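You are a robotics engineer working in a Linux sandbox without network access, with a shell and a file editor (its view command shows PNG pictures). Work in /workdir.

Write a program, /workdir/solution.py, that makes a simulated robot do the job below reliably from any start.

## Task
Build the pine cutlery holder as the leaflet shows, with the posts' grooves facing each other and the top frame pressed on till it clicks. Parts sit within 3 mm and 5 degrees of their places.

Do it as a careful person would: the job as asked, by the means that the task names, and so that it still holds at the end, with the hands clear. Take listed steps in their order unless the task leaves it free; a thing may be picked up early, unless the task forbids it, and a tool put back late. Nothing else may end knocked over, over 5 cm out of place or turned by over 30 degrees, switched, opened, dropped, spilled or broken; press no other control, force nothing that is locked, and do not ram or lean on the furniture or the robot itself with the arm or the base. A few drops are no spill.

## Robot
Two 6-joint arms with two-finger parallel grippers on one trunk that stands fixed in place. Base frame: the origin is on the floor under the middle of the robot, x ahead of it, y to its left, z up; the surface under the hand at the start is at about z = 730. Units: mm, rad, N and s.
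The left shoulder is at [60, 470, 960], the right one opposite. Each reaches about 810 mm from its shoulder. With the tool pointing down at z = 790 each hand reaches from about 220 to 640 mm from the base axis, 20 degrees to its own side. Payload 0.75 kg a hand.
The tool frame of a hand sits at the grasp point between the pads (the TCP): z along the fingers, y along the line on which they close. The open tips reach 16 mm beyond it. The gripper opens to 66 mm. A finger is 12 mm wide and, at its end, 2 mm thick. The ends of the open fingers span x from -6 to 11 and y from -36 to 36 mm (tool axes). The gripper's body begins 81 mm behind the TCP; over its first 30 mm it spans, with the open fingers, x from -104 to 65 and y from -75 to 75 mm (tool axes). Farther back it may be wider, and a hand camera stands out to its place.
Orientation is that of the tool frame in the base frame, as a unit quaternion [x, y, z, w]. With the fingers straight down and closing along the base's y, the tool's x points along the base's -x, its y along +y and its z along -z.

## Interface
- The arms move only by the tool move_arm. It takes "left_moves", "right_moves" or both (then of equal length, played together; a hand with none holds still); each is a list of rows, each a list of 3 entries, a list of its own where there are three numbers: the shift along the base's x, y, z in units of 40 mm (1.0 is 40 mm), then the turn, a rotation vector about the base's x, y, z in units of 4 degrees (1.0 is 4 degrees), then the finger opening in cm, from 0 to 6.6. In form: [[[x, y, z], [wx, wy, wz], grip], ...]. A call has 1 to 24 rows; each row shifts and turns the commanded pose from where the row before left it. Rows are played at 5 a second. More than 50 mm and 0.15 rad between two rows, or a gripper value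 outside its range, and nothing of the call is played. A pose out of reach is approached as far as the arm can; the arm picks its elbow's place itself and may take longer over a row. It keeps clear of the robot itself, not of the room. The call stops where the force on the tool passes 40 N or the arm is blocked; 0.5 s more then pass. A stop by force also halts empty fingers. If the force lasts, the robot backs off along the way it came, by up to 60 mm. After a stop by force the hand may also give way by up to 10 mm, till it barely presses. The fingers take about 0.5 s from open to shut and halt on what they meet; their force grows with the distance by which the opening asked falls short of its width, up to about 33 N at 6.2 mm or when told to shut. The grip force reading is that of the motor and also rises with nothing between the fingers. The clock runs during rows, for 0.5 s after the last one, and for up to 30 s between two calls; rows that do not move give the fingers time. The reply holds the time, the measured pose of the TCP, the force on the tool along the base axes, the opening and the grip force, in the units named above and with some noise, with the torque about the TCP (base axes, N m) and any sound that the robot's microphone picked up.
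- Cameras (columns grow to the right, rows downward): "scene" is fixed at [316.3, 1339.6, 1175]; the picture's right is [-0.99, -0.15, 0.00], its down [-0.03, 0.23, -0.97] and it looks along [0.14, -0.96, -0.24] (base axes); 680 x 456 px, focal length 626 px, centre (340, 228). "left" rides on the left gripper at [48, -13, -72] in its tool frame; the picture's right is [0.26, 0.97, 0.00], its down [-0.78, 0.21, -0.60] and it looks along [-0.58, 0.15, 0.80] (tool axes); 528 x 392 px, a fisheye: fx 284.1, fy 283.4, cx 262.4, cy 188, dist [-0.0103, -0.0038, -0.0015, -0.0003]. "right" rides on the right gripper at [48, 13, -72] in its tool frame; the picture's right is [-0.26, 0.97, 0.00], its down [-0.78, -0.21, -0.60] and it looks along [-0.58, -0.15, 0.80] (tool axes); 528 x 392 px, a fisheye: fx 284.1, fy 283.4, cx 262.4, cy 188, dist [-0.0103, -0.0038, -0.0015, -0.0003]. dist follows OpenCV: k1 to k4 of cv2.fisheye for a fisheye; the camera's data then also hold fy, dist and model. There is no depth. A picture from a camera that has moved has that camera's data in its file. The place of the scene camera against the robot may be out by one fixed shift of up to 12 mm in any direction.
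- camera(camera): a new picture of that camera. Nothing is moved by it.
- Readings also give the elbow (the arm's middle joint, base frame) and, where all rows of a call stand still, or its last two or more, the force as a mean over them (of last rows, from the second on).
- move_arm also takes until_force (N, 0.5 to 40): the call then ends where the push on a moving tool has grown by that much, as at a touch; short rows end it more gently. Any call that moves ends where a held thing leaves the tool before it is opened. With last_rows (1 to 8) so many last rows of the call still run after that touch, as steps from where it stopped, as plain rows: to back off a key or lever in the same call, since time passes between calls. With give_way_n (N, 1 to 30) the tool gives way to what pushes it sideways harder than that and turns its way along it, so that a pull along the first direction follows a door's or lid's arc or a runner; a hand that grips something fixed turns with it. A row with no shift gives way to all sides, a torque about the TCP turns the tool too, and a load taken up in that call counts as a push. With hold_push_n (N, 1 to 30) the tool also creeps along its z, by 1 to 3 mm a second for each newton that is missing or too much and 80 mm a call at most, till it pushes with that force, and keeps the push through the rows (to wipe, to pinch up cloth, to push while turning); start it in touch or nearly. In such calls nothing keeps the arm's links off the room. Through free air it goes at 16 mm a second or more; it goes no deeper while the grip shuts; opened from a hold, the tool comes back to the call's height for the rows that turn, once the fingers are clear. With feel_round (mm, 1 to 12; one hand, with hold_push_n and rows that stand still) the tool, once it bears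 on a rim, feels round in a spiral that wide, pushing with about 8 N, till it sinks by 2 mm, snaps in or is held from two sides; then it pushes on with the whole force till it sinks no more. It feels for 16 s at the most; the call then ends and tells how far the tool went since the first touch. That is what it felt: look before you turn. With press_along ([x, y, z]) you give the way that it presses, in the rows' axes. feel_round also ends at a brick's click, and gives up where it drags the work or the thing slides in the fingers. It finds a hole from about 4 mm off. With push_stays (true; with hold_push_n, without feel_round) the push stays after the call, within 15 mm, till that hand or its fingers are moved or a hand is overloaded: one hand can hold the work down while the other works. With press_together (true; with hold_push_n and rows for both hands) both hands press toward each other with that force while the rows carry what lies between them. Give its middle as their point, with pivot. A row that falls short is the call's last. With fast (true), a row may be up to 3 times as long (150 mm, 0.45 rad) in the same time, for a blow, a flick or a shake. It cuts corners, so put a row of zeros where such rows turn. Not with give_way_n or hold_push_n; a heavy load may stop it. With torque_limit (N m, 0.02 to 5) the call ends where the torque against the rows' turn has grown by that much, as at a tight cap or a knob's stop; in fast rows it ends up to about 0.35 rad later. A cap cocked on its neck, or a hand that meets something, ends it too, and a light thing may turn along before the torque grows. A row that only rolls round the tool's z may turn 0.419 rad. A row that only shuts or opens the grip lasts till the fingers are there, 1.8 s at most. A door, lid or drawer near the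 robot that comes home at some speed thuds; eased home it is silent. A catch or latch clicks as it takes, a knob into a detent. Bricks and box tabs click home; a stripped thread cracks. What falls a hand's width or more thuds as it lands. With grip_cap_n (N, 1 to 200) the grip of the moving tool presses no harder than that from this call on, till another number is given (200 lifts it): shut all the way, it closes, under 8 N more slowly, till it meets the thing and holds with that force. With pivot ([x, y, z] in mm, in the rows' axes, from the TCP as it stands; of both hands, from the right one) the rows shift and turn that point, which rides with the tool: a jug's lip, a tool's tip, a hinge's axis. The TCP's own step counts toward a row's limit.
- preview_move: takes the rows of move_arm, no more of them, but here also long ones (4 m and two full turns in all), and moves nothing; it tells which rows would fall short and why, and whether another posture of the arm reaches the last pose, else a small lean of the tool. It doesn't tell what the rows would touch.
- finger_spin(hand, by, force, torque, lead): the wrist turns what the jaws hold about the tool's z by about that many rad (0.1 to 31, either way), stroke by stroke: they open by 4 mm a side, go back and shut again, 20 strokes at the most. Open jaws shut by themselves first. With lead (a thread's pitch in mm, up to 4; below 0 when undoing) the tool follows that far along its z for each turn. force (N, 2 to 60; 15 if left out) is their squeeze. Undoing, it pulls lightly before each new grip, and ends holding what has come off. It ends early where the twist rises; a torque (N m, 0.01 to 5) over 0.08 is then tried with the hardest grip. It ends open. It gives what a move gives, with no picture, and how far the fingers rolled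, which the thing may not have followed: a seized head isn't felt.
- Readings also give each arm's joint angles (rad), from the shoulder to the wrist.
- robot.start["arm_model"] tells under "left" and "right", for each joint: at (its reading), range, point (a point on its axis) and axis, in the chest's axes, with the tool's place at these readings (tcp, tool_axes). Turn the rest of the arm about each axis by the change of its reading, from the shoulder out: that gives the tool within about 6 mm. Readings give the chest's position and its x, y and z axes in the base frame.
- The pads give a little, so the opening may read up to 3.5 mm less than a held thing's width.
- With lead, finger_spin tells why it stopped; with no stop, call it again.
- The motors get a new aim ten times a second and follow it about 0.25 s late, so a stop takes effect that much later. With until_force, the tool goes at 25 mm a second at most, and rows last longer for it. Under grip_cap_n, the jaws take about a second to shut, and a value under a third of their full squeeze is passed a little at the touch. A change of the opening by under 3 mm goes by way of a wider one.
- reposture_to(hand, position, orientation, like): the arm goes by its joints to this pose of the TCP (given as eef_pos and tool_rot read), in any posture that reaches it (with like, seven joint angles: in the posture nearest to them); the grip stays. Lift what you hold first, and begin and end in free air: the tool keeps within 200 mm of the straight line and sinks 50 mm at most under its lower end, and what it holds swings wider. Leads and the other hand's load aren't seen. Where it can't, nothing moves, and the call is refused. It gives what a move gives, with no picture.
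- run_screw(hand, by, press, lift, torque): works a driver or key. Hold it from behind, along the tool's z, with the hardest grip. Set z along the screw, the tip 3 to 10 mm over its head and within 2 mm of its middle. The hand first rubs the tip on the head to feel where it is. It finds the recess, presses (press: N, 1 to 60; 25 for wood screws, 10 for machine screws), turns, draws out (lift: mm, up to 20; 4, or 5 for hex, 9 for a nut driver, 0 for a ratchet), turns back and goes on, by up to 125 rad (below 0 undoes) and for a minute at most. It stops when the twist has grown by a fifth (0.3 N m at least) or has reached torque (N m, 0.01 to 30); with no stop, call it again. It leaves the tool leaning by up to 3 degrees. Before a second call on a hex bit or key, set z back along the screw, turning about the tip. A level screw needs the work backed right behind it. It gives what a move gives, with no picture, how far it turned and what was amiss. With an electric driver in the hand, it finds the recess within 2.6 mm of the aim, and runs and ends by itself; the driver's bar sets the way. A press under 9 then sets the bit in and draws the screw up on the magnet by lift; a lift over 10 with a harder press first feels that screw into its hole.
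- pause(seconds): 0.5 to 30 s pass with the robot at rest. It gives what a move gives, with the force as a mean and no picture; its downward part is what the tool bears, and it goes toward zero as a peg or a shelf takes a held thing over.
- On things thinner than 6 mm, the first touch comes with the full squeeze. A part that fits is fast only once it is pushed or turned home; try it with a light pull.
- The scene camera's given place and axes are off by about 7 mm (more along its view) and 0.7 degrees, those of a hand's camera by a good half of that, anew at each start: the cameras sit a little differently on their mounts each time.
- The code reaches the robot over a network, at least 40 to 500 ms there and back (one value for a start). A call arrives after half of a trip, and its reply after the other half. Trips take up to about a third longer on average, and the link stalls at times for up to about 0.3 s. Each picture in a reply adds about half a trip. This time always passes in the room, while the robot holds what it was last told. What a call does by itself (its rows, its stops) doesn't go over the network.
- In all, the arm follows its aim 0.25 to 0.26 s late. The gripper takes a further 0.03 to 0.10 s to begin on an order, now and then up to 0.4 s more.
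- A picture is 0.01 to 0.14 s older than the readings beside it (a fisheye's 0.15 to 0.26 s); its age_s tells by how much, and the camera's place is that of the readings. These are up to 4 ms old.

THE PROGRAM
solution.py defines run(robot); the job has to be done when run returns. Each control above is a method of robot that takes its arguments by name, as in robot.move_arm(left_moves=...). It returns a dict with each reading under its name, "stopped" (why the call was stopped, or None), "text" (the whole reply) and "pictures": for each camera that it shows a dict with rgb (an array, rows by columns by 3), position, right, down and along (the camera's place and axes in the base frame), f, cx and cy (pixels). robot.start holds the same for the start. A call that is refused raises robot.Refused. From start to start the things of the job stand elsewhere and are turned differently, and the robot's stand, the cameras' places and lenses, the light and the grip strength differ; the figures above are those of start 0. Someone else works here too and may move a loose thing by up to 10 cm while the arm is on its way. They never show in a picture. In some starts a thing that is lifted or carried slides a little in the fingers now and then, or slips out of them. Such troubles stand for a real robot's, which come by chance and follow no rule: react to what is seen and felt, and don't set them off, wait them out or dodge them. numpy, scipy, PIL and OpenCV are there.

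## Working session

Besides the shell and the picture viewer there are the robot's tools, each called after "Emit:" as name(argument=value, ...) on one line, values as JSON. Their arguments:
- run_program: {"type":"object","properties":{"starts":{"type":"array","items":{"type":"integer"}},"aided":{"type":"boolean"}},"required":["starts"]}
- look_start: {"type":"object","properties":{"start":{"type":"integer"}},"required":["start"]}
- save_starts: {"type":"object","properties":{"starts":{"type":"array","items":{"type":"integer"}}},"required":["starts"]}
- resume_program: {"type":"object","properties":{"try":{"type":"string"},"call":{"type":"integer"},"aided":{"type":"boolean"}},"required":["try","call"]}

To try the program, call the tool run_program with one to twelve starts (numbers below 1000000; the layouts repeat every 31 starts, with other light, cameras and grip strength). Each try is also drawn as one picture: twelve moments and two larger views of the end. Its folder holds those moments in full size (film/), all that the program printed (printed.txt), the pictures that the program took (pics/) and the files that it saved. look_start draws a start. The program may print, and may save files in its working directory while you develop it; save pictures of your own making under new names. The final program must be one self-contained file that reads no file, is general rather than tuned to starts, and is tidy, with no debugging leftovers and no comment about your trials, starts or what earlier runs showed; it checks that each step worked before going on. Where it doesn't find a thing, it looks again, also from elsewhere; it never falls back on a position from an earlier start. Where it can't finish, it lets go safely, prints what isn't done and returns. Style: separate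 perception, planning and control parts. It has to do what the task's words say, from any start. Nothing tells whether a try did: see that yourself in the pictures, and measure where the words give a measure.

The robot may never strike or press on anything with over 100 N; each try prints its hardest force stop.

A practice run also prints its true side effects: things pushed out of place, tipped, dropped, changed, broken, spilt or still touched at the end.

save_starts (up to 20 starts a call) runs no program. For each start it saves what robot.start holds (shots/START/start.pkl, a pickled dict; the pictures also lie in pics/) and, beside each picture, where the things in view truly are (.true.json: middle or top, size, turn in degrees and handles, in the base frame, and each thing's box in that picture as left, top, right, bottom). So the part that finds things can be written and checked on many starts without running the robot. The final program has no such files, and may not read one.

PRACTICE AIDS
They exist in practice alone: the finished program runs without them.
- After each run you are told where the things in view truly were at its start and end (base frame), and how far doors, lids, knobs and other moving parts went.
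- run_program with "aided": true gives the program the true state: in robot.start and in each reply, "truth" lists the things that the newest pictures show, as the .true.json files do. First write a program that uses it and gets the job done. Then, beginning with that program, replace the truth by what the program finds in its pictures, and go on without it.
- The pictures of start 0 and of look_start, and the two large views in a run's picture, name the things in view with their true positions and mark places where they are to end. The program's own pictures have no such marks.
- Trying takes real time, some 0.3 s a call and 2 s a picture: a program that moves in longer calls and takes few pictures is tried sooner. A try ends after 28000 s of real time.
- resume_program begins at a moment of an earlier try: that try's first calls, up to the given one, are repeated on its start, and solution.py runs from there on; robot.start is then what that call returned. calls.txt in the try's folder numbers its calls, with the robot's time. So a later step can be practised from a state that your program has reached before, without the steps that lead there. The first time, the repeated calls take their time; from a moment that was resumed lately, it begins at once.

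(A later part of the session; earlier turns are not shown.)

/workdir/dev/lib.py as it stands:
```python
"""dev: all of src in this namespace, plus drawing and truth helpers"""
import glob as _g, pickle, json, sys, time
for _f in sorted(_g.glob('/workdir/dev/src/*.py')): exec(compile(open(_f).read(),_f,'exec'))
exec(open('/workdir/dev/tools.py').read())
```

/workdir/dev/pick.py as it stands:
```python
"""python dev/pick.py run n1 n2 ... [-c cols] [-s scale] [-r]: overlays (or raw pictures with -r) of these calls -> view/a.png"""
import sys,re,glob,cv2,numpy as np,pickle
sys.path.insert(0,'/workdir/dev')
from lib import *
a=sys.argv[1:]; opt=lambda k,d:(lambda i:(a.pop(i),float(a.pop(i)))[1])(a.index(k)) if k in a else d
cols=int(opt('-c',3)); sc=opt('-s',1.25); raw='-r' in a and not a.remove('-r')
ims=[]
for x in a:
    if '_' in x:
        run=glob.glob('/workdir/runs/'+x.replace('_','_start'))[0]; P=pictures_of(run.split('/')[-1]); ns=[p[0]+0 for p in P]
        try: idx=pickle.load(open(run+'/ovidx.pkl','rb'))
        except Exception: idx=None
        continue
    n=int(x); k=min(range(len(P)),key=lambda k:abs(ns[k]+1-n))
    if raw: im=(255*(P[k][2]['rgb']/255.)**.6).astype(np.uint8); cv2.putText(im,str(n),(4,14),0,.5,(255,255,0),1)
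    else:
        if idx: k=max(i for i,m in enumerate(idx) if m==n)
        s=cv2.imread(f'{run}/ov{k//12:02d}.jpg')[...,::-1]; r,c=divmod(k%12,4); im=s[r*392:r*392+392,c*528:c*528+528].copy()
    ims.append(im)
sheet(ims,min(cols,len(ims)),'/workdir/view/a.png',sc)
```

Emit:
run_program(starts=[348,351,342,344,346,350,353,356,360,362,365,369])

```text
start 348: the program ran to its end; ended at 978 s after 505 calls; force stops 0; side effects: none; picture: runs/048_start348/film.png
truly, at the start (base frame, mm): pine base middle [496.0, -8.0, 740.0], turned 76.0 degrees; corner post middle [342.0, 366.0, 793.0], turned 1.0 degrees; corner post middle [343.0, 300.0, 793.0], turned -89.0 degrees; corner post middle [344.0, 234.0, 793.0], turned -179.0 degrees; corner post middle [346.0, 168.0, 793.0], turned 1.0 degrees; wide panel middle [426.0, 268.0, 782.0], turned 91.0 degrees; wide panel middle [511.0, 270.0, 782.0], turned 91.0 degrees; narrow panel middle [321.0, -230.0, 782.0], turned -92.0 degrees; narrow panel middle [406.0, -233.0, 782.0], turned -92.0 degrees; narrow panel middle [491.0, -237.0, 782.0], turned -92.0 degrees; top frame middle [519.0, -358.0, 752.0], turned -154.0 degrees; post board middle [429.0, 268.0, 743.0], turned -89.0 degrees; silver sachet middle [637.0, -2.0, 733.0]; panel board middle [403.0, -308.0, 743.0], turned -92.0 degrees; cup middle [664.0, -167.0, 767.0], turned -86.0 degrees; cutlery holder leaflet middle [816.0, 192.0, 863.0], turned -96.0 degrees
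truly, at the end (base frame, mm): pine base middle [349.0, -56.0, 740.0], turned 114.0 degrees; corner post middle [290.0, -15.0, 791.0], turned -66.0 degrees; corner post middle [358.0, 15.0, 791.0], turned -157.0 degrees; corner post middle [408.0, -98.0, 791.0], turned 114.0 degrees; corner post middle [340.0, -128.0, 791.0], turned 24.0 degrees; wide panel middle [380.0, -43.0, 794.0], turned 114.0 degrees; wide panel middle [317.0, -71.0, 794.0], turned -66.0 degrees; narrow panel middle [374.0, -113.0, 794.0], turned -156.0 degrees; narrow panel middle [324.0, 0.0, 794.0], turned -156.0 degrees; narrow panel middle [348.0, -58.0, 794.0], turned -156.0 degrees; top frame middle [349.0, -56.0, 852.0], turned -66.0 degrees; panel board middle [402.0, -309.0, 743.0], turned -92.0 degrees; post board middle [429.0, 268.0, 743.0], turned -89.0 degrees
truly, parts that move: kettle lid turns from 0 (shut) to 82 (open) degrees: -0 at the start, -0 to -0 on the way, -0 at the end; kettle switch turns from 0 (shut) to 14 (open) degrees: 0 at the start, 0 to 0 on the way, 0 at the end
[505 t978]  Pr10 Pl30 cl0:2 [Sl0c] cl10:3 cl10:1 cl0:3 wl0:1 wl0:4 er0:3 [Sr0e] er0:4 dr-5:5b1 !stopped in row 9 (right hand): the held thing left <457:right arm's move ended early: stopped in row 9 (right hand): held thing left tool; commanded pose is now measured one.> !snap tr0:2 <505:OK> | cpu 92s

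start 351: the program ran to its end; ended at 764 s after 460 calls; force stops 0; side effects: none; picture: runs/048_start351/film.png
truly, at the start (base frame, mm): pine base middle [382.0, -103.0, 740.0], turned -4.0 degrees; corner post middle [220.0, 257.0, 793.0], turned -2.0 degrees; corner post middle [218.0, 191.0, 793.0], turned -92.0 degrees; corner post middle [216.0, 125.0, 793.0], turned 178.0 degrees; corner post middle [213.0, 59.0, 793.0], turned -2.0 degrees; wide panel middle [299.0, 154.0, 782.0], turned 88.0 degrees; wide panel middle [384.0, 151.0, 782.0], turned 88.0 degrees; narrow panel middle [223.0, -257.0, 782.0], turned -89.0 degrees; narrow panel middle [308.0, -256.0, 782.0], turned -89.0 degrees; narrow panel middle [393.0, -255.0, 782.0], turned -89.0 degrees; top frame middle [418.0, -400.0, 752.0], turned 164.0 degrees; post board middle [302.0, 154.0, 743.0], turned -92.0 degrees; silver sachet middle [537.0, -52.0, 733.0]; kettle lid middle [690.0, -406.0, 924.0], turned to -0.0 degrees (shut 0.0, open 82.0); panel board middle [309.0, -331.0, 743.0], turned -89.0 degrees; cup middle [564.0, -217.0, 767.0], turned -86.0 degrees
truly, at the end (base frame, mm): pine base middle [296.0, -84.0, 740.0], turned -88.0 degrees; corner post middle [257.0, -23.0, 791.0], turned -89.0 degrees; corner post middle [335.0, -145.0, 791.0], turned 92.0 degrees; corner post middle [331.0, -21.0, 791.0], turned -178.0 degrees; corner post middle [261.0, -147.0, 791.0], turned 2.0 degrees; wide panel middle [261.0, -85.0, 794.0], turned -88.0 degrees; wide panel middle [330.0, -83.0, 794.0], turned 92.0 degrees; narrow panel middle [294.0, -22.0, 794.0], turned -179.0 degrees; narrow panel middle [297.0, -146.0, 794.0], turned -178.0 degrees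; narrow panel middle [294.0, -85.0, 794.0], turned -178.0 degrees; top frame middle [296.0, -84.0, 852.0], turned 92.0 degrees; panel board middle [309.0, -331.0, 743.0], turned -89.0 degrees; kettle switch middle [676.0, -496.0, 929.0], turned to 0.0 degrees (shut 0.0, open 14.0)
truly, parts that move: kettle lid turns from 0 (shut) to 82 (open) degrees: -0 at the start, -0 to -0 on the way, -0 at the end; kettle switch turns from 0 (shut) to 14 (open) degrees: 0 at the start, 0 to 0 on the way, 0 at the end
[460 t764]  cl10:2 [Sr0c] W cl10:3 cr0:1 cl15:4 wl0:1 [Sr0w] wl5:2 er-5:1 er-5:2 dr-5:1 !snap tr0:2 <460:OK> | cpu 80s

start 342: the program ran to its end; ended at 925 s after 553 calls; force stops 0; side effects: none; picture: runs/048_start342/film.png
truly, at the start (base frame, mm): pine base middle [470.0, -154.0, 740.0], turned 118.0 degrees; corner post middle [376.0, 247.0, 793.0], turned 0.0 degrees; corner post middle [376.0, 181.0, 793.0], turned -90.0 degrees; corner post middle [377.0, 115.0, 793.0], turned -180.0 degrees; corner post middle [377.0, 49.0, 793.0], turned 0.0 degrees; wide panel middle [459.0, 148.0, 782.0], turned 90.0 degrees; wide panel middle [544.0, 148.0, 782.0], turned 90.0 degrees; narrow panel middle [366.0, -357.0, 782.0], turned -93.0 degrees; narrow panel middle [451.0, -361.0, 782.0], turned -93.0 degrees; narrow panel middle [536.0, -365.0, 782.0], turned -93.0 degrees; top frame middle [360.0, -480.0, 752.0], turned -94.0 degrees; post board middle [462.0, 148.0, 743.0], turned -90.0 degrees; panel board middle [447.0, -436.0, 743.0], turned -93.0 degrees; cup middle [714.0, -267.0, 767.0], turned -86.0 degrees
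truly, at the end (base frame, mm): pine base middle [391.0, -76.0, 740.0], turned -4.0 degrees; corner post middle [456.0, -44.0, 791.0], turned 177.0 degrees; corner post middle [450.0, -117.0, 791.0], turned 86.0 degrees; corner post middle [332.0, -34.0, 791.0], turned -95.0 degrees; corner post middle [326.0, -108.0, 791.0], turned -4.0 degrees; wide panel middle [388.0, -110.0, 794.0], turned -5.0 degrees; wide panel middle [393.0, -41.0, 794.0], turned 175.0 degrees; narrow panel middle [329.0, -71.0, 794.0], turned -95.0 degrees; narrow panel middle [453.0, -80.0, 794.0], turned -95.0 degrees; narrow panel middle [390.0, -76.0, 794.0], turned -95.0 degrees; top frame middle [391.0, -76.0, 852.0], turned -5.0 degrees; panel board middle [447.0, -436.0, 743.0], turned -93.0 degrees
truly, parts that move: kettle lid turns from 0 (shut) to 82 (open) degrees: -0 at the start, -0 to -0 on the way, -0 at the end
[553 t925]  Pr10 Pr-10 W cl10:4 cl10:3 cr15:19b3 [Sr0c] cl5:2 [Sr0c] wl10:4 [Sr0w] wl10:2 er5:4 er-5:1 dr-5:3 !snap tr0:1 <553:OK> | cpu 90s

start 344: the program ran to its end; ended at 992 s after 489 calls; force stops 0; side effects: none; picture: runs/048_start344/film.png
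truly, at the start (base frame, mm): pine base middle [457.0, 28.0, 740.0], turned -89.0 degrees; corner post middle [316.0, 400.0, 793.0], turned 4.0 degrees; corner post middle [321.0, 334.0, 793.0], turned -86.0 degrees; corner post middle [325.0, 269.0, 793.0], turned -176.0 degrees; corner post middle [330.0, 203.0, 793.0], turned 4.0 degrees; wide panel middle [405.0, 306.0, 782.0], turned 94.0 degrees; wide panel middle [490.0, 312.0, 782.0], turned 94.0 degrees; narrow panel middle [281.0, -144.0, 782.0], turned -98.0 degrees; narrow panel middle [365.0, -156.0, 782.0], turned -98.0 degrees; narrow panel middle [450.0, -168.0, 782.0], turned -98.0 degrees; top frame middle [446.0, -329.0, 752.0], turned 109.0 degrees; panel board middle [355.0, -230.0, 743.0], turned -98.0 degrees; post board middle [408.0, 306.0, 743.0], turned -86.0 degrees; cup middle [614.0, -117.0, 767.0], turned -86.0 degrees; silver sachet middle [587.0, 48.0, 733.0]; saucer middle [613.0, -100.0, 741.0], turned -90.0 degrees
truly, at the end (base frame, mm): pine base middle [300.0, 12.0, 740.0], turned -28.0 degrees; corner post middle [227.0, 9.0, 791.0], turned -28.0 degrees; corner post middle [262.0, 74.0, 791.0], turned -118.0 degrees; corner post middle [372.0, 16.0, 791.0], turned 152.0 degrees; corner post middle [337.0, -50.0, 791.0], turned 62.0 degrees; wide panel middle [316.0, 43.0, 794.0], turned 152.0 degrees; wide panel middle [283.0, -18.0, 794.0], turned -28.0 degrees; narrow panel middle [245.0, 41.0, 794.0], turned -118.0 degrees; narrow panel middle [354.0, -17.0, 794.0], turned -118.0 degrees; narrow panel middle [299.0, 11.0, 794.0], turned -118.0 degrees; top frame middle [300.0, 12.0, 852.0], turned 152.0 degrees; post board middle [408.0, 306.0, 743.0], turned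 -86.0 degrees; panel board middle [355.0, -230.0, 743.0], turned -98.0 degrees
truly, parts that move: kettle lid turns from 0 (shut) to 82 (open) degrees: -0 at the start, -0 to -0 on the way, -0 at the end
[489 t992]  Pl20 <46:base was not found.> Pl20 cl0:6b1 cl10:2 W cl0:4 cl15:2 wl0:1 wl0:1 er0:3 [Sr0e] er0:5 dr0:2 !snap tr0:2b1 <489:OK> | cpu 88s

start 346: the program ran to its end; ended at 922 s after 546 calls; force stops 0; side effects: none; picture: runs/048_start346/film.png
truly, at the start (base frame, mm): pine base middle [468.0, -100.0, 740.0], turned 158.0 degrees; corner post middle [382.0, 247.0, 793.0], turned 3.0 degrees; corner post middle [385.0, 181.0, 793.0], turned -87.0 degrees; corner post middle [388.0, 115.0, 793.0], turned -177.0 degrees; corner post middle [391.0, 49.0, 793.0], turned 3.0 degrees; wide panel middle [469.0, 151.0, 782.0], turned 93.0 degrees; wide panel middle [553.0, 155.0, 782.0], turned 93.0 degrees; narrow panel middle [370.0, -265.0, 782.0], turned -90.0 degrees; narrow panel middle [455.0, -265.0, 782.0], turned -90.0 degrees; narrow panel middle [540.0, -265.0, 782.0], turned -90.0 degrees; top frame middle [416.0, -437.0, 752.0], turned 106.0 degrees; post board middle [471.0, 151.0, 743.0], turned -87.0 degrees; panel board middle [455.0, -340.0, 743.0], turned -90.0 degrees; cup middle [714.0, -217.0, 767.0], turned -86.0 degrees; saucer middle [713.0, -200.0, 741.0], turned -90.0 degrees; silver sachet middle [687.0, -52.0, 733.0]
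truly, at the end (base frame, mm): pine base middle [407.0, -63.0, 740.0], turned 0.0 degrees; corner post middle [345.0, -100.0, 791.0], turned 0.0 degrees; corner post middle [469.0, -101.0, 791.0], turned 90.0 degrees; corner post middle [345.0, -26.0, 791.0], turned -90.0 degrees; corner post middle [469.0, -27.0, 791.0], turned 180.0 degrees; wide panel middle [406.0, -98.0, 794.0], turned 0.0 degrees; wide panel middle [407.0, -29.0, 794.0], turned 180.0 degrees; narrow panel middle [345.0, -63.0, 794.0], turned -90.0 degrees; narrow panel middle [469.0, -64.0, 794.0], turned -90.0 degrees; narrow panel middle [407.0, -64.0, 794.0], turned -90.0 degrees; top frame middle [407.0, -63.0, 852.0], turned 180.0 degrees; panel board middle [455.0, -341.0, 743.0], turned -90.0 degrees
truly, parts that move: kettle lid turns from 0 (shut) to 82 (open) degrees: -0 at the start, -0 to -0 on the way, -0 at the end; kettle switch turns from 0 (shut) to 14 (open) degrees: 0 at the start, 0 to 0 on the way, 0 at the end
[546 t922]  Pr10 cl10:5 [Sr0c] cl5:12 cl15:2 cr15:5 ~7 wl10:1 [Sr0w] ~12 wl10:7 er-5:2 er5:6 dr0:1 !snap ~8 tr0:11b2 <546:OK> | cpu 92s

start 350: the program ran to its end; ended at 715 s after 428 calls; force stops 0; side effects: none; picture: runs/048_start350/film.png
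truly, at the start (base frame, mm): pine base middle [360.0, -67.0, 740.0], turned 102.0 degrees; corner post middle [306.0, 299.0, 793.0], turned 0.0 degrees; corner post middle [307.0, 233.0, 793.0], turned -90.0 degrees; corner post middle [307.0, 167.0, 793.0], turned -180.0 degrees; corner post middle [308.0, 101.0, 793.0], turned 0.0 degrees; wide panel middle [390.0, 199.0, 782.0], turned 90.0 degrees; wide panel middle [475.0, 200.0, 782.0], turned 90.0 degrees; narrow panel middle [270.0, -265.0, 782.0], turned -90.0 degrees; narrow panel middle [355.0, -265.0, 782.0], turned -90.0 degrees; narrow panel middle [440.0, -265.0, 782.0], turned -90.0 degrees; top frame middle [428.0, -389.0, 752.0], turned 177.0 degrees; post board middle [392.0, 199.0, 743.0], turned -90.0 degrees; panel board middle [355.0, -340.0, 743.0], turned -90.0 degrees; cup middle [614.0, -217.0, 767.0], turned -86.0 degrees; saucer middle [613.0, -200.0, 741.0], turned -90.0 degrees; silver sachet middle [587.0, -52.0, 733.0]
truly, at the end (base frame, mm): pine base middle [278.0, -29.0, 740.0], turned 91.0 degrees; corner post middle [242.0, -91.0, 791.0], turned 1.0 degrees; corner post middle [240.0, 33.0, 791.0], turned -89.0 degrees; corner post middle [316.0, -90.0, 791.0], turned 91.0 degrees; wide panel middle [312.0, -27.0, 794.0], turned 91.0 degrees; wide panel middle [243.0, -29.0, 794.0], turned -89.0 degrees; narrow panel middle [277.0, 34.0, 794.0], turned -179.0 degrees; narrow panel middle [279.0, -90.0, 794.0], turned -179.0 degrees; narrow panel middle [277.0, -28.0, 794.0], turned -178.0 degrees; top frame middle [278.0, -29.0, 852.0], turned 91.0 degrees; panel board middle [355.0, -340.0, 743.0], turned -90.0 degrees
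truly, parts that move: kettle lid turns from 0 (shut) to 82 (open) degrees: -0 at the start, -0 to -0 on the way, -0 at the end
[428 t715]  cl5:4 [Sl0c] cl0:4 cl15:1 W cl15:1 wl0:3 wl-5:4 er0:1 er-5:1 dr-5:2 !snap tr0:1 <428:OK> | cpu 77s

start 353: the program ran to its end; ended at 707 s after 440 calls; force stops 1, the hardest at 41 N; side effects: none; picture: runs/048_start353/film.png
truly, at the start (base frame, mm): pine base middle [386.0, 93.0, 740.0], turned 173.0 degrees; corner post middle [310.0, 459.0, 793.0], turned 4.0 degrees; corner post middle [314.0, 393.0, 793.0], turned -86.0 degrees; corner post middle [319.0, 327.0, 793.0], turned -176.0 degrees; corner post middle [323.0, 261.0, 793.0], turned 4.0 degrees; wide panel middle [399.0, 364.0, 782.0], turned 94.0 degrees; wide panel middle [484.0, 370.0, 782.0], turned 94.0 degrees; narrow panel middle [274.0, -133.0, 782.0], turned -85.0 degrees; narrow panel middle [358.0, -126.0, 782.0], turned -85.0 degrees; narrow panel middle [443.0, -118.0, 782.0], turned -85.0 degrees; top frame middle [416.0, -304.0, 752.0], turned 71.0 degrees; panel board middle [365.0, -201.0, 743.0], turned -85.0 degrees; post board middle [402.0, 364.0, 743.0], turned -86.0 degrees; cup middle [614.0, -67.0, 767.0], turned -86.0 degrees; saucer middle [613.0, -50.0, 741.0], turned -90.0 degrees; silver sachet middle [587.0, 98.0, 733.0]
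truly, at the end (base frame, mm): pine base middle [296.0, 16.0, 740.0], turned 174.0 degrees; corner post middle [231.0, -15.0, 791.0], turned -6.0 degrees; corner post middle [239.0, 59.0, 791.0], turned -96.0 degrees; corner post middle [362.0, 46.0, 791.0], turned 174.0 degrees; corner post middle [354.0, -27.0, 791.0], turned 84.0 degrees; wide panel middle [300.0, 50.0, 794.0], turned 174.0 degrees; wide panel middle [292.0, -19.0, 794.0], turned -6.0 degrees; narrow panel middle [358.0, 9.0, 794.0], turned -96.0 degrees; narrow panel middle [234.0, 22.0, 794.0], turned -96.0 degrees; top frame middle [296.0, 16.0, 852.0], turned 174.0 degrees; post board middle [402.0, 364.0, 743.0], turned -86.0 degrees
truly, parts that move: kettle switch turns from 0 (shut) to 14 (open) degrees: 0 at the start, 0 to 0 on the way, 0 at the end; kettle lid turns from 0 (shut) to 82 (open) degrees: -0 at the start, -0 to -0 on the way, -0 at the end
[440 t707]  !stopped in row 6 (left hand): the force on the too <26:left arm's move ended early: stopped in row 6 (left hand): force on tool passed its limit at 41 N (readings are from after stop); commanded pose is now measured one.> cl0:1 cl5:2 cl0:1 cl0:6 wl0:4 wl0:4 [Sl0w] er0:5 er5:2 dr0:2 !snap tr0:3 <440:OK> | cpu 83s

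start 356: the program ran to its end; ended at 789 s after 452 calls; force stops 0; side effects: none; picture: runs/048_start356/film.png
truly, at the start (base frame, mm): pine base middle [359.0, -62.0, 740.0], turned 3.0 degrees; corner post middle [321.0, 324.0, 793.0], turned 0.0 degrees; corner post middle [321.0, 258.0, 793.0], turned -90.0 degrees; corner post middle [321.0, 192.0, 793.0], turned -180.0 degrees; corner post middle [321.0, 126.0, 793.0], turned 0.0 degrees; wide panel middle [404.0, 224.0, 782.0], turned 90.0 degrees; wide panel middle [489.0, 224.0, 782.0], turned 90.0 degrees; narrow panel middle [272.0, -249.0, 782.0], turned -91.0 degrees; narrow panel middle [357.0, -251.0, 782.0], turned -91.0 degrees; narrow panel middle [442.0, -253.0, 782.0], turned -91.0 degrees; top frame middle [439.0, -407.0, 752.0], turned -62.0 degrees; panel board middle [355.0, -326.0, 743.0], turned -91.0 degrees; post board middle [406.0, 224.0, 743.0], turned -90.0 degrees; cup middle [614.0, -217.0, 767.0], turned -86.0 degrees; saucer middle [613.0, -200.0, 741.0], turned -90.0 degrees; silver sachet middle [587.0, -52.0, 733.0]
truly, at the end (base frame, mm): pine base middle [362.0, -17.0, 740.0], turned -34.0 degrees; corner post middle [290.0, -13.0, 792.0], turned -34.0 degrees; corner post middle [331.0, 48.0, 791.0], turned -124.0 degrees; corner post middle [434.0, -21.0, 792.0], turned 146.0 degrees; corner post middle [393.0, -83.0, 791.0], turned 57.0 degrees; wide panel middle [381.0, 12.0, 794.0], turned 146.0 degrees; wide panel middle [342.0, -46.0, 794.0], turned -34.0 degrees; narrow panel middle [414.0, -52.0, 794.0], turned -124.0 degrees; narrow panel middle [311.0, 18.0, 794.0], turned -124.0 degrees; narrow panel middle [361.0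, -18.0, 794.0], turned -124.0 degrees; top frame middle [362.0, -17.0, 852.0], turned -34.0 degrees; panel board middle [355.0, -326.0, 743.0], turned -91.0 degrees
truly, parts that move: kettle lid turns from 0 (shut) to 82 (open) degrees: -0 at the start, -0 to -0 on the way, -0 at the end
[452 t789]  Pr0 cl0:12b1 W cl0:5 cl15:6 cl25:2 wl0:4 wl5:3 er5:6 er5:3 dr0:3 !snap tr0:2 <452:OK> | cpu 79s

start 360: the program ran to its end; ended at 907 s after 539 calls; force stops 0; side effects: none; picture: runs/048_start360/film.png
truly, at the start (base frame, mm): pine base middle [497.0, 90.0, 740.0], turned 8.0 degrees; corner post middle [441.0, 468.0, 793.0], turned -4.0 degrees; corner post middle [436.0, 402.0, 793.0], turned -94.0 degrees; corner post middle [431.0, 336.0, 793.0], turned 176.0 degrees; corner post middle [426.0, 270.0, 793.0], turned -4.0 degrees; wide panel middle [516.0, 362.0, 782.0], turned 86.0 degrees; wide panel middle [600.0, 355.0, 782.0], turned 86.0 degrees; narrow panel middle [420.0, -115.0, 782.0], turned -90.0 degrees; narrow panel middle [505.0, -115.0, 782.0], turned -90.0 degrees; narrow panel middle [590.0, -115.0, 782.0], turned -90.0 degrees; top frame middle [444.0, -247.0, 752.0], turned 6.0 degrees; post board middle [518.0, 362.0, 743.0], turned -94.0 degrees; panel board middle [505.0, -190.0, 743.0], turned -90.0 degrees
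truly, at the end (base frame, mm): pine base middle [462.0, 27.0, 740.0], turned 2.0 degrees; corner post middle [401.0, -13.0, 791.0], turned 3.0 degrees; corner post middle [398.0, 61.0, 791.0], turned -87.0 degrees; corner post middle [522.0, 66.0, 791.0], turned -178.0 degrees; corner post middle [525.0, -7.0, 791.0], turned 92.0 degrees; wide panel middle [460.0, 61.0, 794.0], turned -178.0 degrees; wide panel middle [463.0, -8.0, 794.0], turned 2.0 degrees; narrow panel middle [400.0, 25.0, 794.0], turned 92.0 degrees; narrow panel middle [523.0, 30.0, 794.0], turned -88.0 degrees; narrow panel middle [461.0, 28.0, 794.0], turned -88.0 degrees; top frame middle [462.0, 27.0, 852.0], turned 2.0 degrees; post board middle [518.0, 362.0, 743.0], turned -94.0 degrees
[539 t907]  Pl10 Pl10 cl0:2 cl0:10 cl15:4 cl20:4 wl0:3 wl0:4 [Sl0w] er-15:5 [Sl0e] er-20:3 [Sl0e] dr-30:2 !snap tr30:2 <539:OK> | cpu 101s

start 362: the program ran to its end; ended at 1150 s after 591 calls; force stops 0; side effects: none; picture: runs/048_start362/film.png
truly, at the start (base frame, mm): pine base middle [535.0, -110.0, 740.0], turned -159.0 degrees; corner post middle [425.0, 258.0, 793.0], turned 2.0 degrees; corner post middle [427.0, 192.0, 793.0], turned -88.0 degrees; corner post middle [430.0, 126.0, 793.0], turned -178.0 degrees; corner post middle [433.0, 60.0, 793.0], turned 2.0 degrees; wide panel middle [511.0, 161.0, 782.0], turned 92.0 degrees; wide panel middle [596.0, 164.0, 782.0], turned 92.0 degrees; narrow panel middle [417.0, -282.0, 782.0], turned -90.0 degrees; narrow panel middle [502.0, -282.0, 782.0], turned -90.0 degrees; narrow panel middle [587.0, -282.0, 782.0], turned -90.0 degrees; top frame middle [455.0, -453.0, 752.0], turned 164.0 degrees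; post board middle [514.0, 161.0, 743.0], turned -88.0 degrees; panel board middle [502.0, -357.0, 743.0], turned -90.0 degrees
truly, at the end (base frame, mm): pine base middle [457.0, -73.0, 740.0], turned -16.0 degrees; corner post middle [387.0, -92.0, 791.0], turned -16.0 degrees; corner post middle [407.0, -21.0, 791.0], turned -106.0 degrees; corner post middle [507.0, -126.0, 791.0], turned 75.0 degrees; corner post middle [527.0, -55.0, 791.0], turned 165.0 degrees; wide panel middle [447.0, -107.0, 794.0], turned -16.0 degrees; wide panel middle [466.0, -40.0, 794.0], turned 164.0 degrees; narrow panel middle [517.0, -90.0, 794.0], turned 75.0 degrees; narrow panel middle [397.0, -57.0, 794.0], turned -106.0 degrees; narrow panel middle [456.0, -74.0, 794.0], turned -106.0 degrees; top frame middle [457.0, -73.0, 852.0], turned 164.0 degrees; panel board middle [502.0, -357.0, 743.0], turned -90.0 degrees
truly, parts that move: kettle lid turns from 0 (shut) to 82 (open) degrees: -0 at the start, -0 to -0 on the way, -0 at the end; kettle switch turns from 0 (shut) to 14 (open) degrees: 0 at the start, 0 to 0 on the way, 0 at the end
[591 t1149]  Pr0 Pr30 Pr30 Pr30 cl20:3 [Sr10c] cl10:2 cl20:3 [Sr15c] cl15:2 [Sr0c] wl-30:1 [Sr5w] wl-30:3 er0:2 er-10:2b1 dr5:2 !snap tr5:2 <591:OK> | cpu 96s

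start 365: the program ran to its end; ended at 1409 s after 835 calls; force stops 0; side effects: none; picture: runs/048_start365/film.png
truly, at the start (base frame, mm): pine base middle [566.0, -14.0, 740.0], turned -165.0 degrees; corner post middle [455.0, 340.0, 793.0], turned 0.0 degrees; corner post middle [454.0, 274.0, 793.0], turned -90.0 degrees; corner post middle [454.0, 208.0, 793.0], turned 180.0 degrees; corner post middle [454.0, 142.0, 793.0], turned 0.0 degrees; wide panel middle [537.0, 240.0, 782.0], turned 90.0 degrees; wide panel middle [622.0, 239.0, 782.0], turned 90.0 degrees; narrow panel middle [431.0, -192.0, 782.0], turned -97.0 degrees; narrow panel middle [516.0, -201.0, 782.0], turned -97.0 degrees; narrow panel middle [600.0, -211.0, 782.0], turned -97.0 degrees; top frame middle [452.0, -303.0, 752.0], turned -176.0 degrees; panel board middle [507.0, -276.0, 743.0], turned -97.0 degrees; post board middle [539.0, 240.0, 743.0], turned -90.0 degrees
truly, at the end (base frame, mm): pine base middle [426.0, -16.0, 740.0], turned -87.0 degrees; corner post middle [466.0, -76.0, 791.0], turned 93.0 degrees; corner post middle [392.0, -80.0, 791.0], turned 3.0 degrees; corner post middle [459.0, 48.0, 791.0], turned -177.0 degrees; corner post middle [385.0, 44.0, 791.0], turned -87.0 degrees; wide panel middle [391.0, -18.0, 794.0], turned -87.0 degrees; wide panel middle [460.0, -15.0, 794.0], turned 94.0 degrees; narrow panel middle [422.0, 46.0, 794.0], turned -177.0 degrees; narrow panel middle [430.0, -78.0, 794.0], turned -177.0 degrees; narrow panel middle [424.0, -16.0, 794.0], turned -178.0 degrees; top frame middle [426.0, -16.0, 852.0], turned 93.0 degrees
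truly, parts that move: kettle lid turns from 0 (shut) to 82 (open) degrees: -0 at the start, -0 to -0 on the way, -0 at the end
[835 t1409]  Pr40 <136:corner post did not go in.> !left hand out of reach, approached as far as the a <177:left arm's move ended early: out of reach.> ~49 pl45:2 Pr30 cl15:2 [Sl20c] cl5:2 [Sr5c] cl0:3 cl5:3 wl5:2 T !left hand out of reach, approached as far as the a <487:left arm's move ended early: out of reach.> !left hand out of reach, approached as far as the a <510:left arm's move ended early: out of reach.> pl10:3 [Sr-5w] T wl5:3 er5:4 [Sl0e] er0:1 dr-15:5 !snap tr10:2 <835:OK> | cpu 133s

start 369: the program ran to its end; ended at 786 s after 459 calls; force stops 0; side effects: none; picture: runs/048_start369/film.png
truly, at the start (base frame, mm): pine base middle [389.0, -122.0, 740.0], turned -92.0 degrees; corner post middle [307.0, 249.0, 793.0], turned 0.0 degrees; corner post middle [306.0, 183.0, 793.0], turned -90.0 degrees; corner post middle [306.0, 117.0, 793.0], turned 180.0 degrees; corner post middle [306.0, 51.0, 793.0], turned 0.0 degrees; wide panel middle [389.0, 149.0, 782.0], turned 90.0 degrees; wide panel middle [474.0, 148.0, 782.0], turned 90.0 degrees; narrow panel middle [269.0, -328.0, 782.0], turned -88.0 degrees; narrow panel middle [354.0, -324.0, 782.0], turned -88.0 degrees; narrow panel middle [438.0, -321.0, 782.0], turned -88.0 degrees; top frame middle [300.0, -510.0, 752.0], turned 132.0 degrees; post board middle [391.0, 149.0, 743.0], turned -90.0 degrees; kettle lid middle [740.0, -456.0, 924.0], turned to -0.0 degrees (shut 0.0, open 82.0); panel board middle [357.0, -399.0, 743.0], turned -88.0 degrees; kettle switch middle [726.0, -546.0, 929.0], turned to 0.0 degrees (shut 0.0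, open 14.0); cup middle [614.0, -267.0, 767.0], turned -86.0 degrees
truly, at the end (base frame, mm): pine base middle [280.0, -99.0, 740.0], turned -85.0 degrees; corner post middle [238.0, -40.0, 791.0], turned -85.0 degrees; corner post middle [312.0, -34.0, 791.0], turned -175.0 degrees; corner post middle [323.0, -158.0, 791.0], turned 95.0 degrees; corner post middle [248.0, -164.0, 791.0], turned 5.0 degrees; wide panel middle [246.0, -101.0, 794.0], turned -85.0 degrees; wide panel middle [314.0, -96.0, 794.0], turned 95.0 degrees; narrow panel middle [275.0, -37.0, 794.0], turned -175.0 degrees; narrow panel middle [285.0, -161.0, 794.0], turned -175.0 degrees; narrow panel middle [279.0, -99.0, 794.0], turned -175.0 degrees; top frame middle [280.0, -99.0, 852.0], turned 95.0 degrees; panel board middle [357.0, -399.0, 743.0], turned -88.0 degrees
truly, parts that move: kettle lid turns from 0 (shut) to 82 (open) degrees: -0 at the start, -0 to -0 on the way, -0 at the end; kettle switch turns from 0 (shut) to 14 (open) degrees: 0 at the start, 0 to 0 on the way, 0 at the end
[459 t786]  Pr0 cl5:4 cl15:3 cr5:13 cr20:3 [Sr0c] wl5:2 ~9 wl10:2 er-5:3 er-5:1 dr-5:1 !snap tr-5:2 <459:OK> | cpu 82s
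```

```bash
cd /workdir; cat dev/d.sh; sed -n 1,32p runs/048_start353/calls.txt | cut -c1-220; dev/d.sh 048_353 18 30 260
```

```text
#!/bin/bash
# dev/d.sh 031_196 from to
f=/workdir/runs/${1/_/_start}/detail.txt
awk -v a=$2 -v b=$3 '{n=substr($1,2)+0} n>=a && n<=b' $f | grep -v "\]   dab [-0-9]" | sed 's/| read[^|]*//; s/ t[0-9]*\]/]/; s/carry_over/carry/; s/push_home/push/; s/   */ /g' | cut -c1-${4:-200}
1 1.4 s reposture_to
2 3.5 s reposture_to
3 7.7 s move_arm
4 8.5 s move_arm
5 8.6 s camera
6 13.1 s move_arm
7 13.9 s move_arm
8 14.0 s camera
9 16.9 s move_arm
10 17.7 s move_arm
11 17.8 s camera
12 22.1 s move_arm
13 26.3 s move_arm
14 27.1 s move_arm
15 27.2 s camera
16 31.9 s move_arm
17 32.7 s move_arm
18 32.8 s camera
19 37.3 s move_arm
20 38.1 s move_arm
21 38.2 s camera
22 43.5 s move_arm
23 43.6 s camera
24 47.7 s move_arm
25 47.8 s camera
26 50.1 s move_arm
27 52.9 s move_arm
28 57.0 s move_arm
29 58.0 s move_arm
30 58.1 s camera
31 62.0 s move_arm
32 66.0 s move_arm
[18] locate post board True 397.52 344.84 730.03 -0.01 0.06 -94.15 post board:80/0.96/0.96
[21] locate base True 385.52 89.47 730.35 -0.01 -0.01 -14.14 base:143/0.85/0.99
[21] == corner post left part 4 lean 5 at [-0. -2. 86.] slot [ 62. -37.] cost 0.1 tip [0. 0. 0.]
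[23] look pick ov0 True part 4:101/0.93/1.00 post board:26/1.00/1.00 p0,p6,p25
[25] look pick ov0 False part 4:84/0.27/0.83 post board:24/0.68/0.93 p0,p6,p25
[26] ! stopped in row 6 (left hand): the force on the tool passed its limit at 41 N (the readings are from after the stop); the commanded pose is now the measured one ['stopped in row 6 (left hand): the force on the tool passed its limit at 41 N (the readings 
[26] Setback: the left arm's move ended early: stopped in row 6 (left hand): the force on the tool passed its limit at 41 N (the readings are from after the stop); the commanded pose is now the measured one.
[30] locate post board True 397.37 349.15 729.66 0.00 0.05 -93.33 post board:79/0.97/0.95
```

View /workdir/runs/048_start353/film.png

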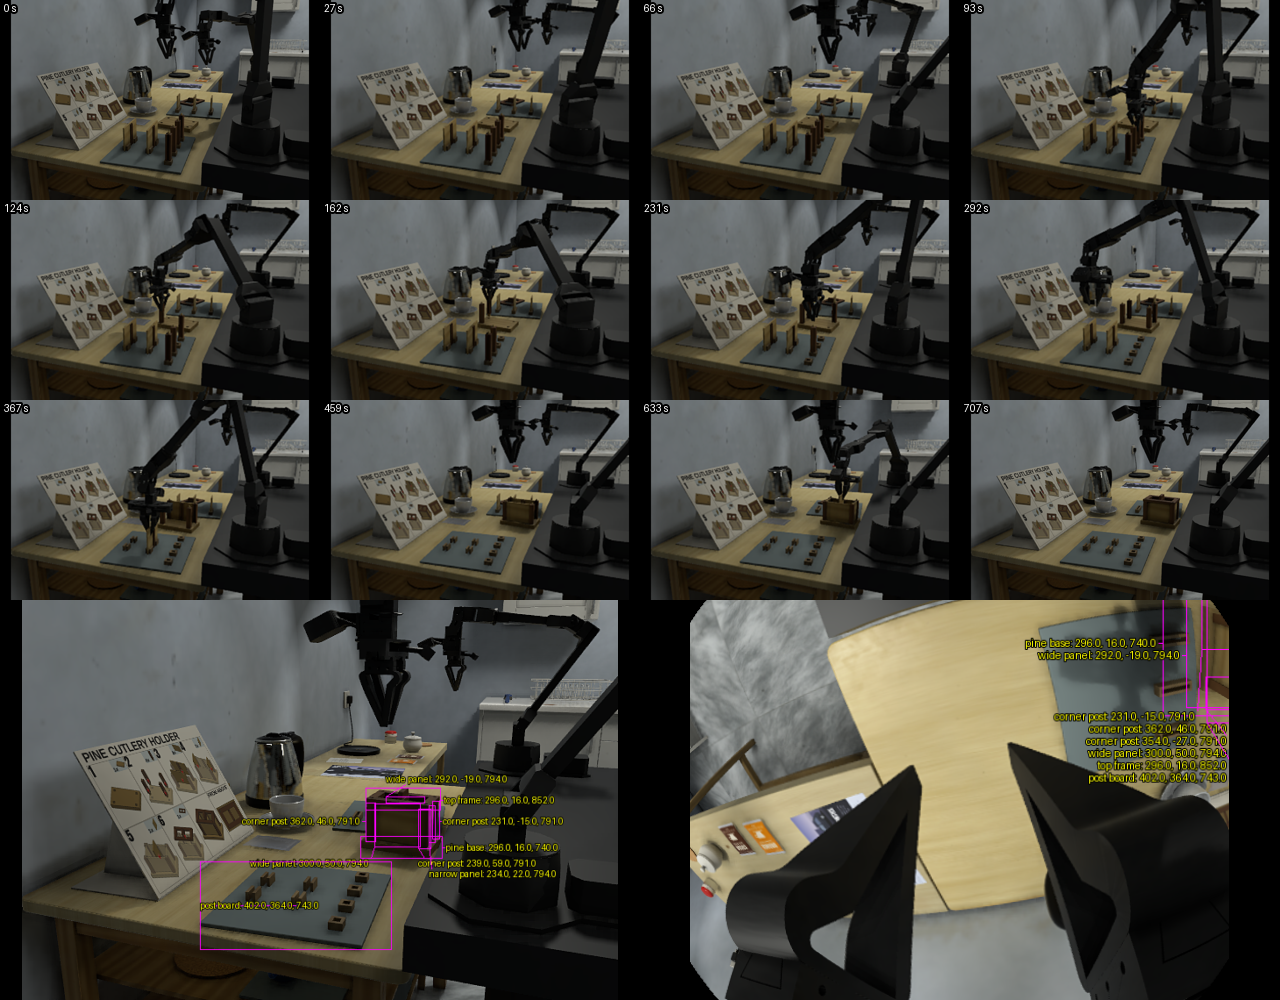

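```bash
cd /workdir; python dev/pick.py 048_353 18 23 25 30 -c 2 -s 1.2; dev/d.sh 048_353 1 60 220; grep -n "" runs/048_start353/detail.txt | sed -n 8,14p | cut -c1-400; ls runs/048_start353 | head -20
```

```text
[5] locate panel board True 358.69 -199.29 729.99 -0.00 -0.02 -85.55 panel board:79/0.98/0.85
[8] locate panel board True 359.67 -197.97 729.99 -0.01 -0.04 -86.13 panel board:84/0.97/0.85
[11] locate top frame True 410.12 -300.59 737.22 0.78 -0.18 70.96 top frame:205/0.94/0.81
[15] locate post board True 417.17 342.20 730.01 0.01 0.02 -94.52 post board:73/0.95/0.99
[18] locate post board True 397.52 344.84 730.03 -0.01 0.06 -94.15 post board:80/0.96/0.96
[21] locate base True 385.52 89.47 730.35 -0.01 -0.01 -14.14 base:143/0.85/0.99
[21] == corner post left part 4 lean 5 at [-0. -2. 86.] slot [ 62. -37.] cost 0.1 tip [0. 0. 0.]
[23] look pick ov0 True part 4:101/0.93/1.00 post board:26/1.00/1.00 p0,p6,p25
[25] look pick ov0 False part 4:84/0.27/0.83 post board:24/0.68/0.93 p0,p6,p25
[26] ! stopped in row 6 (left hand): the force on the tool passed its limit at 41 N (the readings are from after the stop); the commanded pose is now the measured one ['stopped in row 6 (left hand): the force on the tool
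[26] Setback: the left arm's move ended early: stopped in row 6 (left hand): the force on the tool passed its limit at 41 N (the readings are from after the stop); the commanded pose is now the measured one.
[30] locate post board True 397.37 349.15 729.66 0.00 0.05 -93.33 post board:79/0.97/0.95
[34] locate panel board True 355.28 -206.39 729.65 -0.07 -0.01 -85.98 panel board:79/0.90/0.94
[37] locate top frame True 411.15 -309.42 737.75 0.39 0.79 70.49 top frame:226/0.93/0.77
[41] locate base True 400.30 92.94 731.01 -0.06 -0.06 -12.60 base:143/0.85/1.00
[41] == corner post left part 3 lean 0 at [-2. 0. 86.] slot [62. 37.] cost 0.0 tip [0. 0. 0.]
[43] look pick ov1 True part 3:146/0.82/0.88 post board:54/0.99/0.98 p0,p6,p25
[45] look pick ov1 True part 3:145/0.85/0.84 post board:19/1.00/0.98 p0
[47] look pick ov1 True part 3:145/0.82/0.87 post board:19/1.00/0.97 p0
[48] shut 17.2 29.9
[50] look pick held -0.11 0.13 0.21 -0.42 0.26 -0.04 part 3:131/0.82/0.93 p4,p12
[52] look pick held -0.14 0.13 0.24 -0.41 0.22 -0.06 part 3:131/0.81/0.91 p4,p12
[55] carry h 42.2 seen -4.69 14.89 42.20 0.59 0.25 -2.77 | held -0.15 0.13 0.38 -0.44 0.20 -0.01 | F [ 1. -0. 1.] 0.85 0.96 b5,p0,p10
[57] carry h 16.4 seen 0.19 -0.81 16.39 -0.01 -0.09 -0.16 | held -0.15 0.13 0.38 -0.44 0.22 0.01 | F [ 3. -3. -2.] 0.85 0.96 b1,p0,p10
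[59] dab h 20.6 seen 0.39 -0.01 20.60 -0.11 -0.10 0.17 | held -0.15 0.13 0.40 -0.43 0.26 0.02 | F [-0. 0. 2.] 0.83 0.96 b1,p0,p10
8:[23 t44] look pick ov0 True part 4:101/0.93/1.00 post board:26/1.00/1.00 p0,p6,p25
9:[25 t48] look pick ov0 False part 4:84/0.27/0.83 post board:24/0.68/0.93 p0,p6,p25
10:[26 t48]    ! stopped in row 6 (left hand): the force on the tool passed its limit at 41 N (the readings are from after the stop); the commanded pose is now the measured one ['stopped in row 6 (left hand): the force on the tool passed its limit at 41 N (the readings are from after the stop); the commanded pose is now the mea']
11:[26 t50] Setback: the left arm's move ended early: stopped in row 6 (left hand): the force on the tool passed its limit at 41 N (the readings are from after the stop); the commanded pose is now the measured one.
12:[30 t58] locate post board True 397.37 349.15 729.66 0.00 0.05 -93.33 post board:79/0.97/0.95
13:[34 t67] locate panel board True 355.28 -206.39 729.65 -0.07 -0.01 -85.98 panel board:79/0.90/0.94
14:[37 t71] locate top frame True 411.15 -309.42 737.75 0.39 0.79 70.49 top frame:226/0.93/0.77
calls.txt
cp107.pkl
cp134.pkl
cp171.pkl
cp21.pkl
cp217.pkl
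cp261.pkl
cp282.pkl
cp331.pkl
cp370.pkl
cp407.pkl
cp41.pkl
cp71.pkl
detail.txt
film
film.png
log.pkl
ov00.jpg
ov01.jpg
ov02.jpg
```

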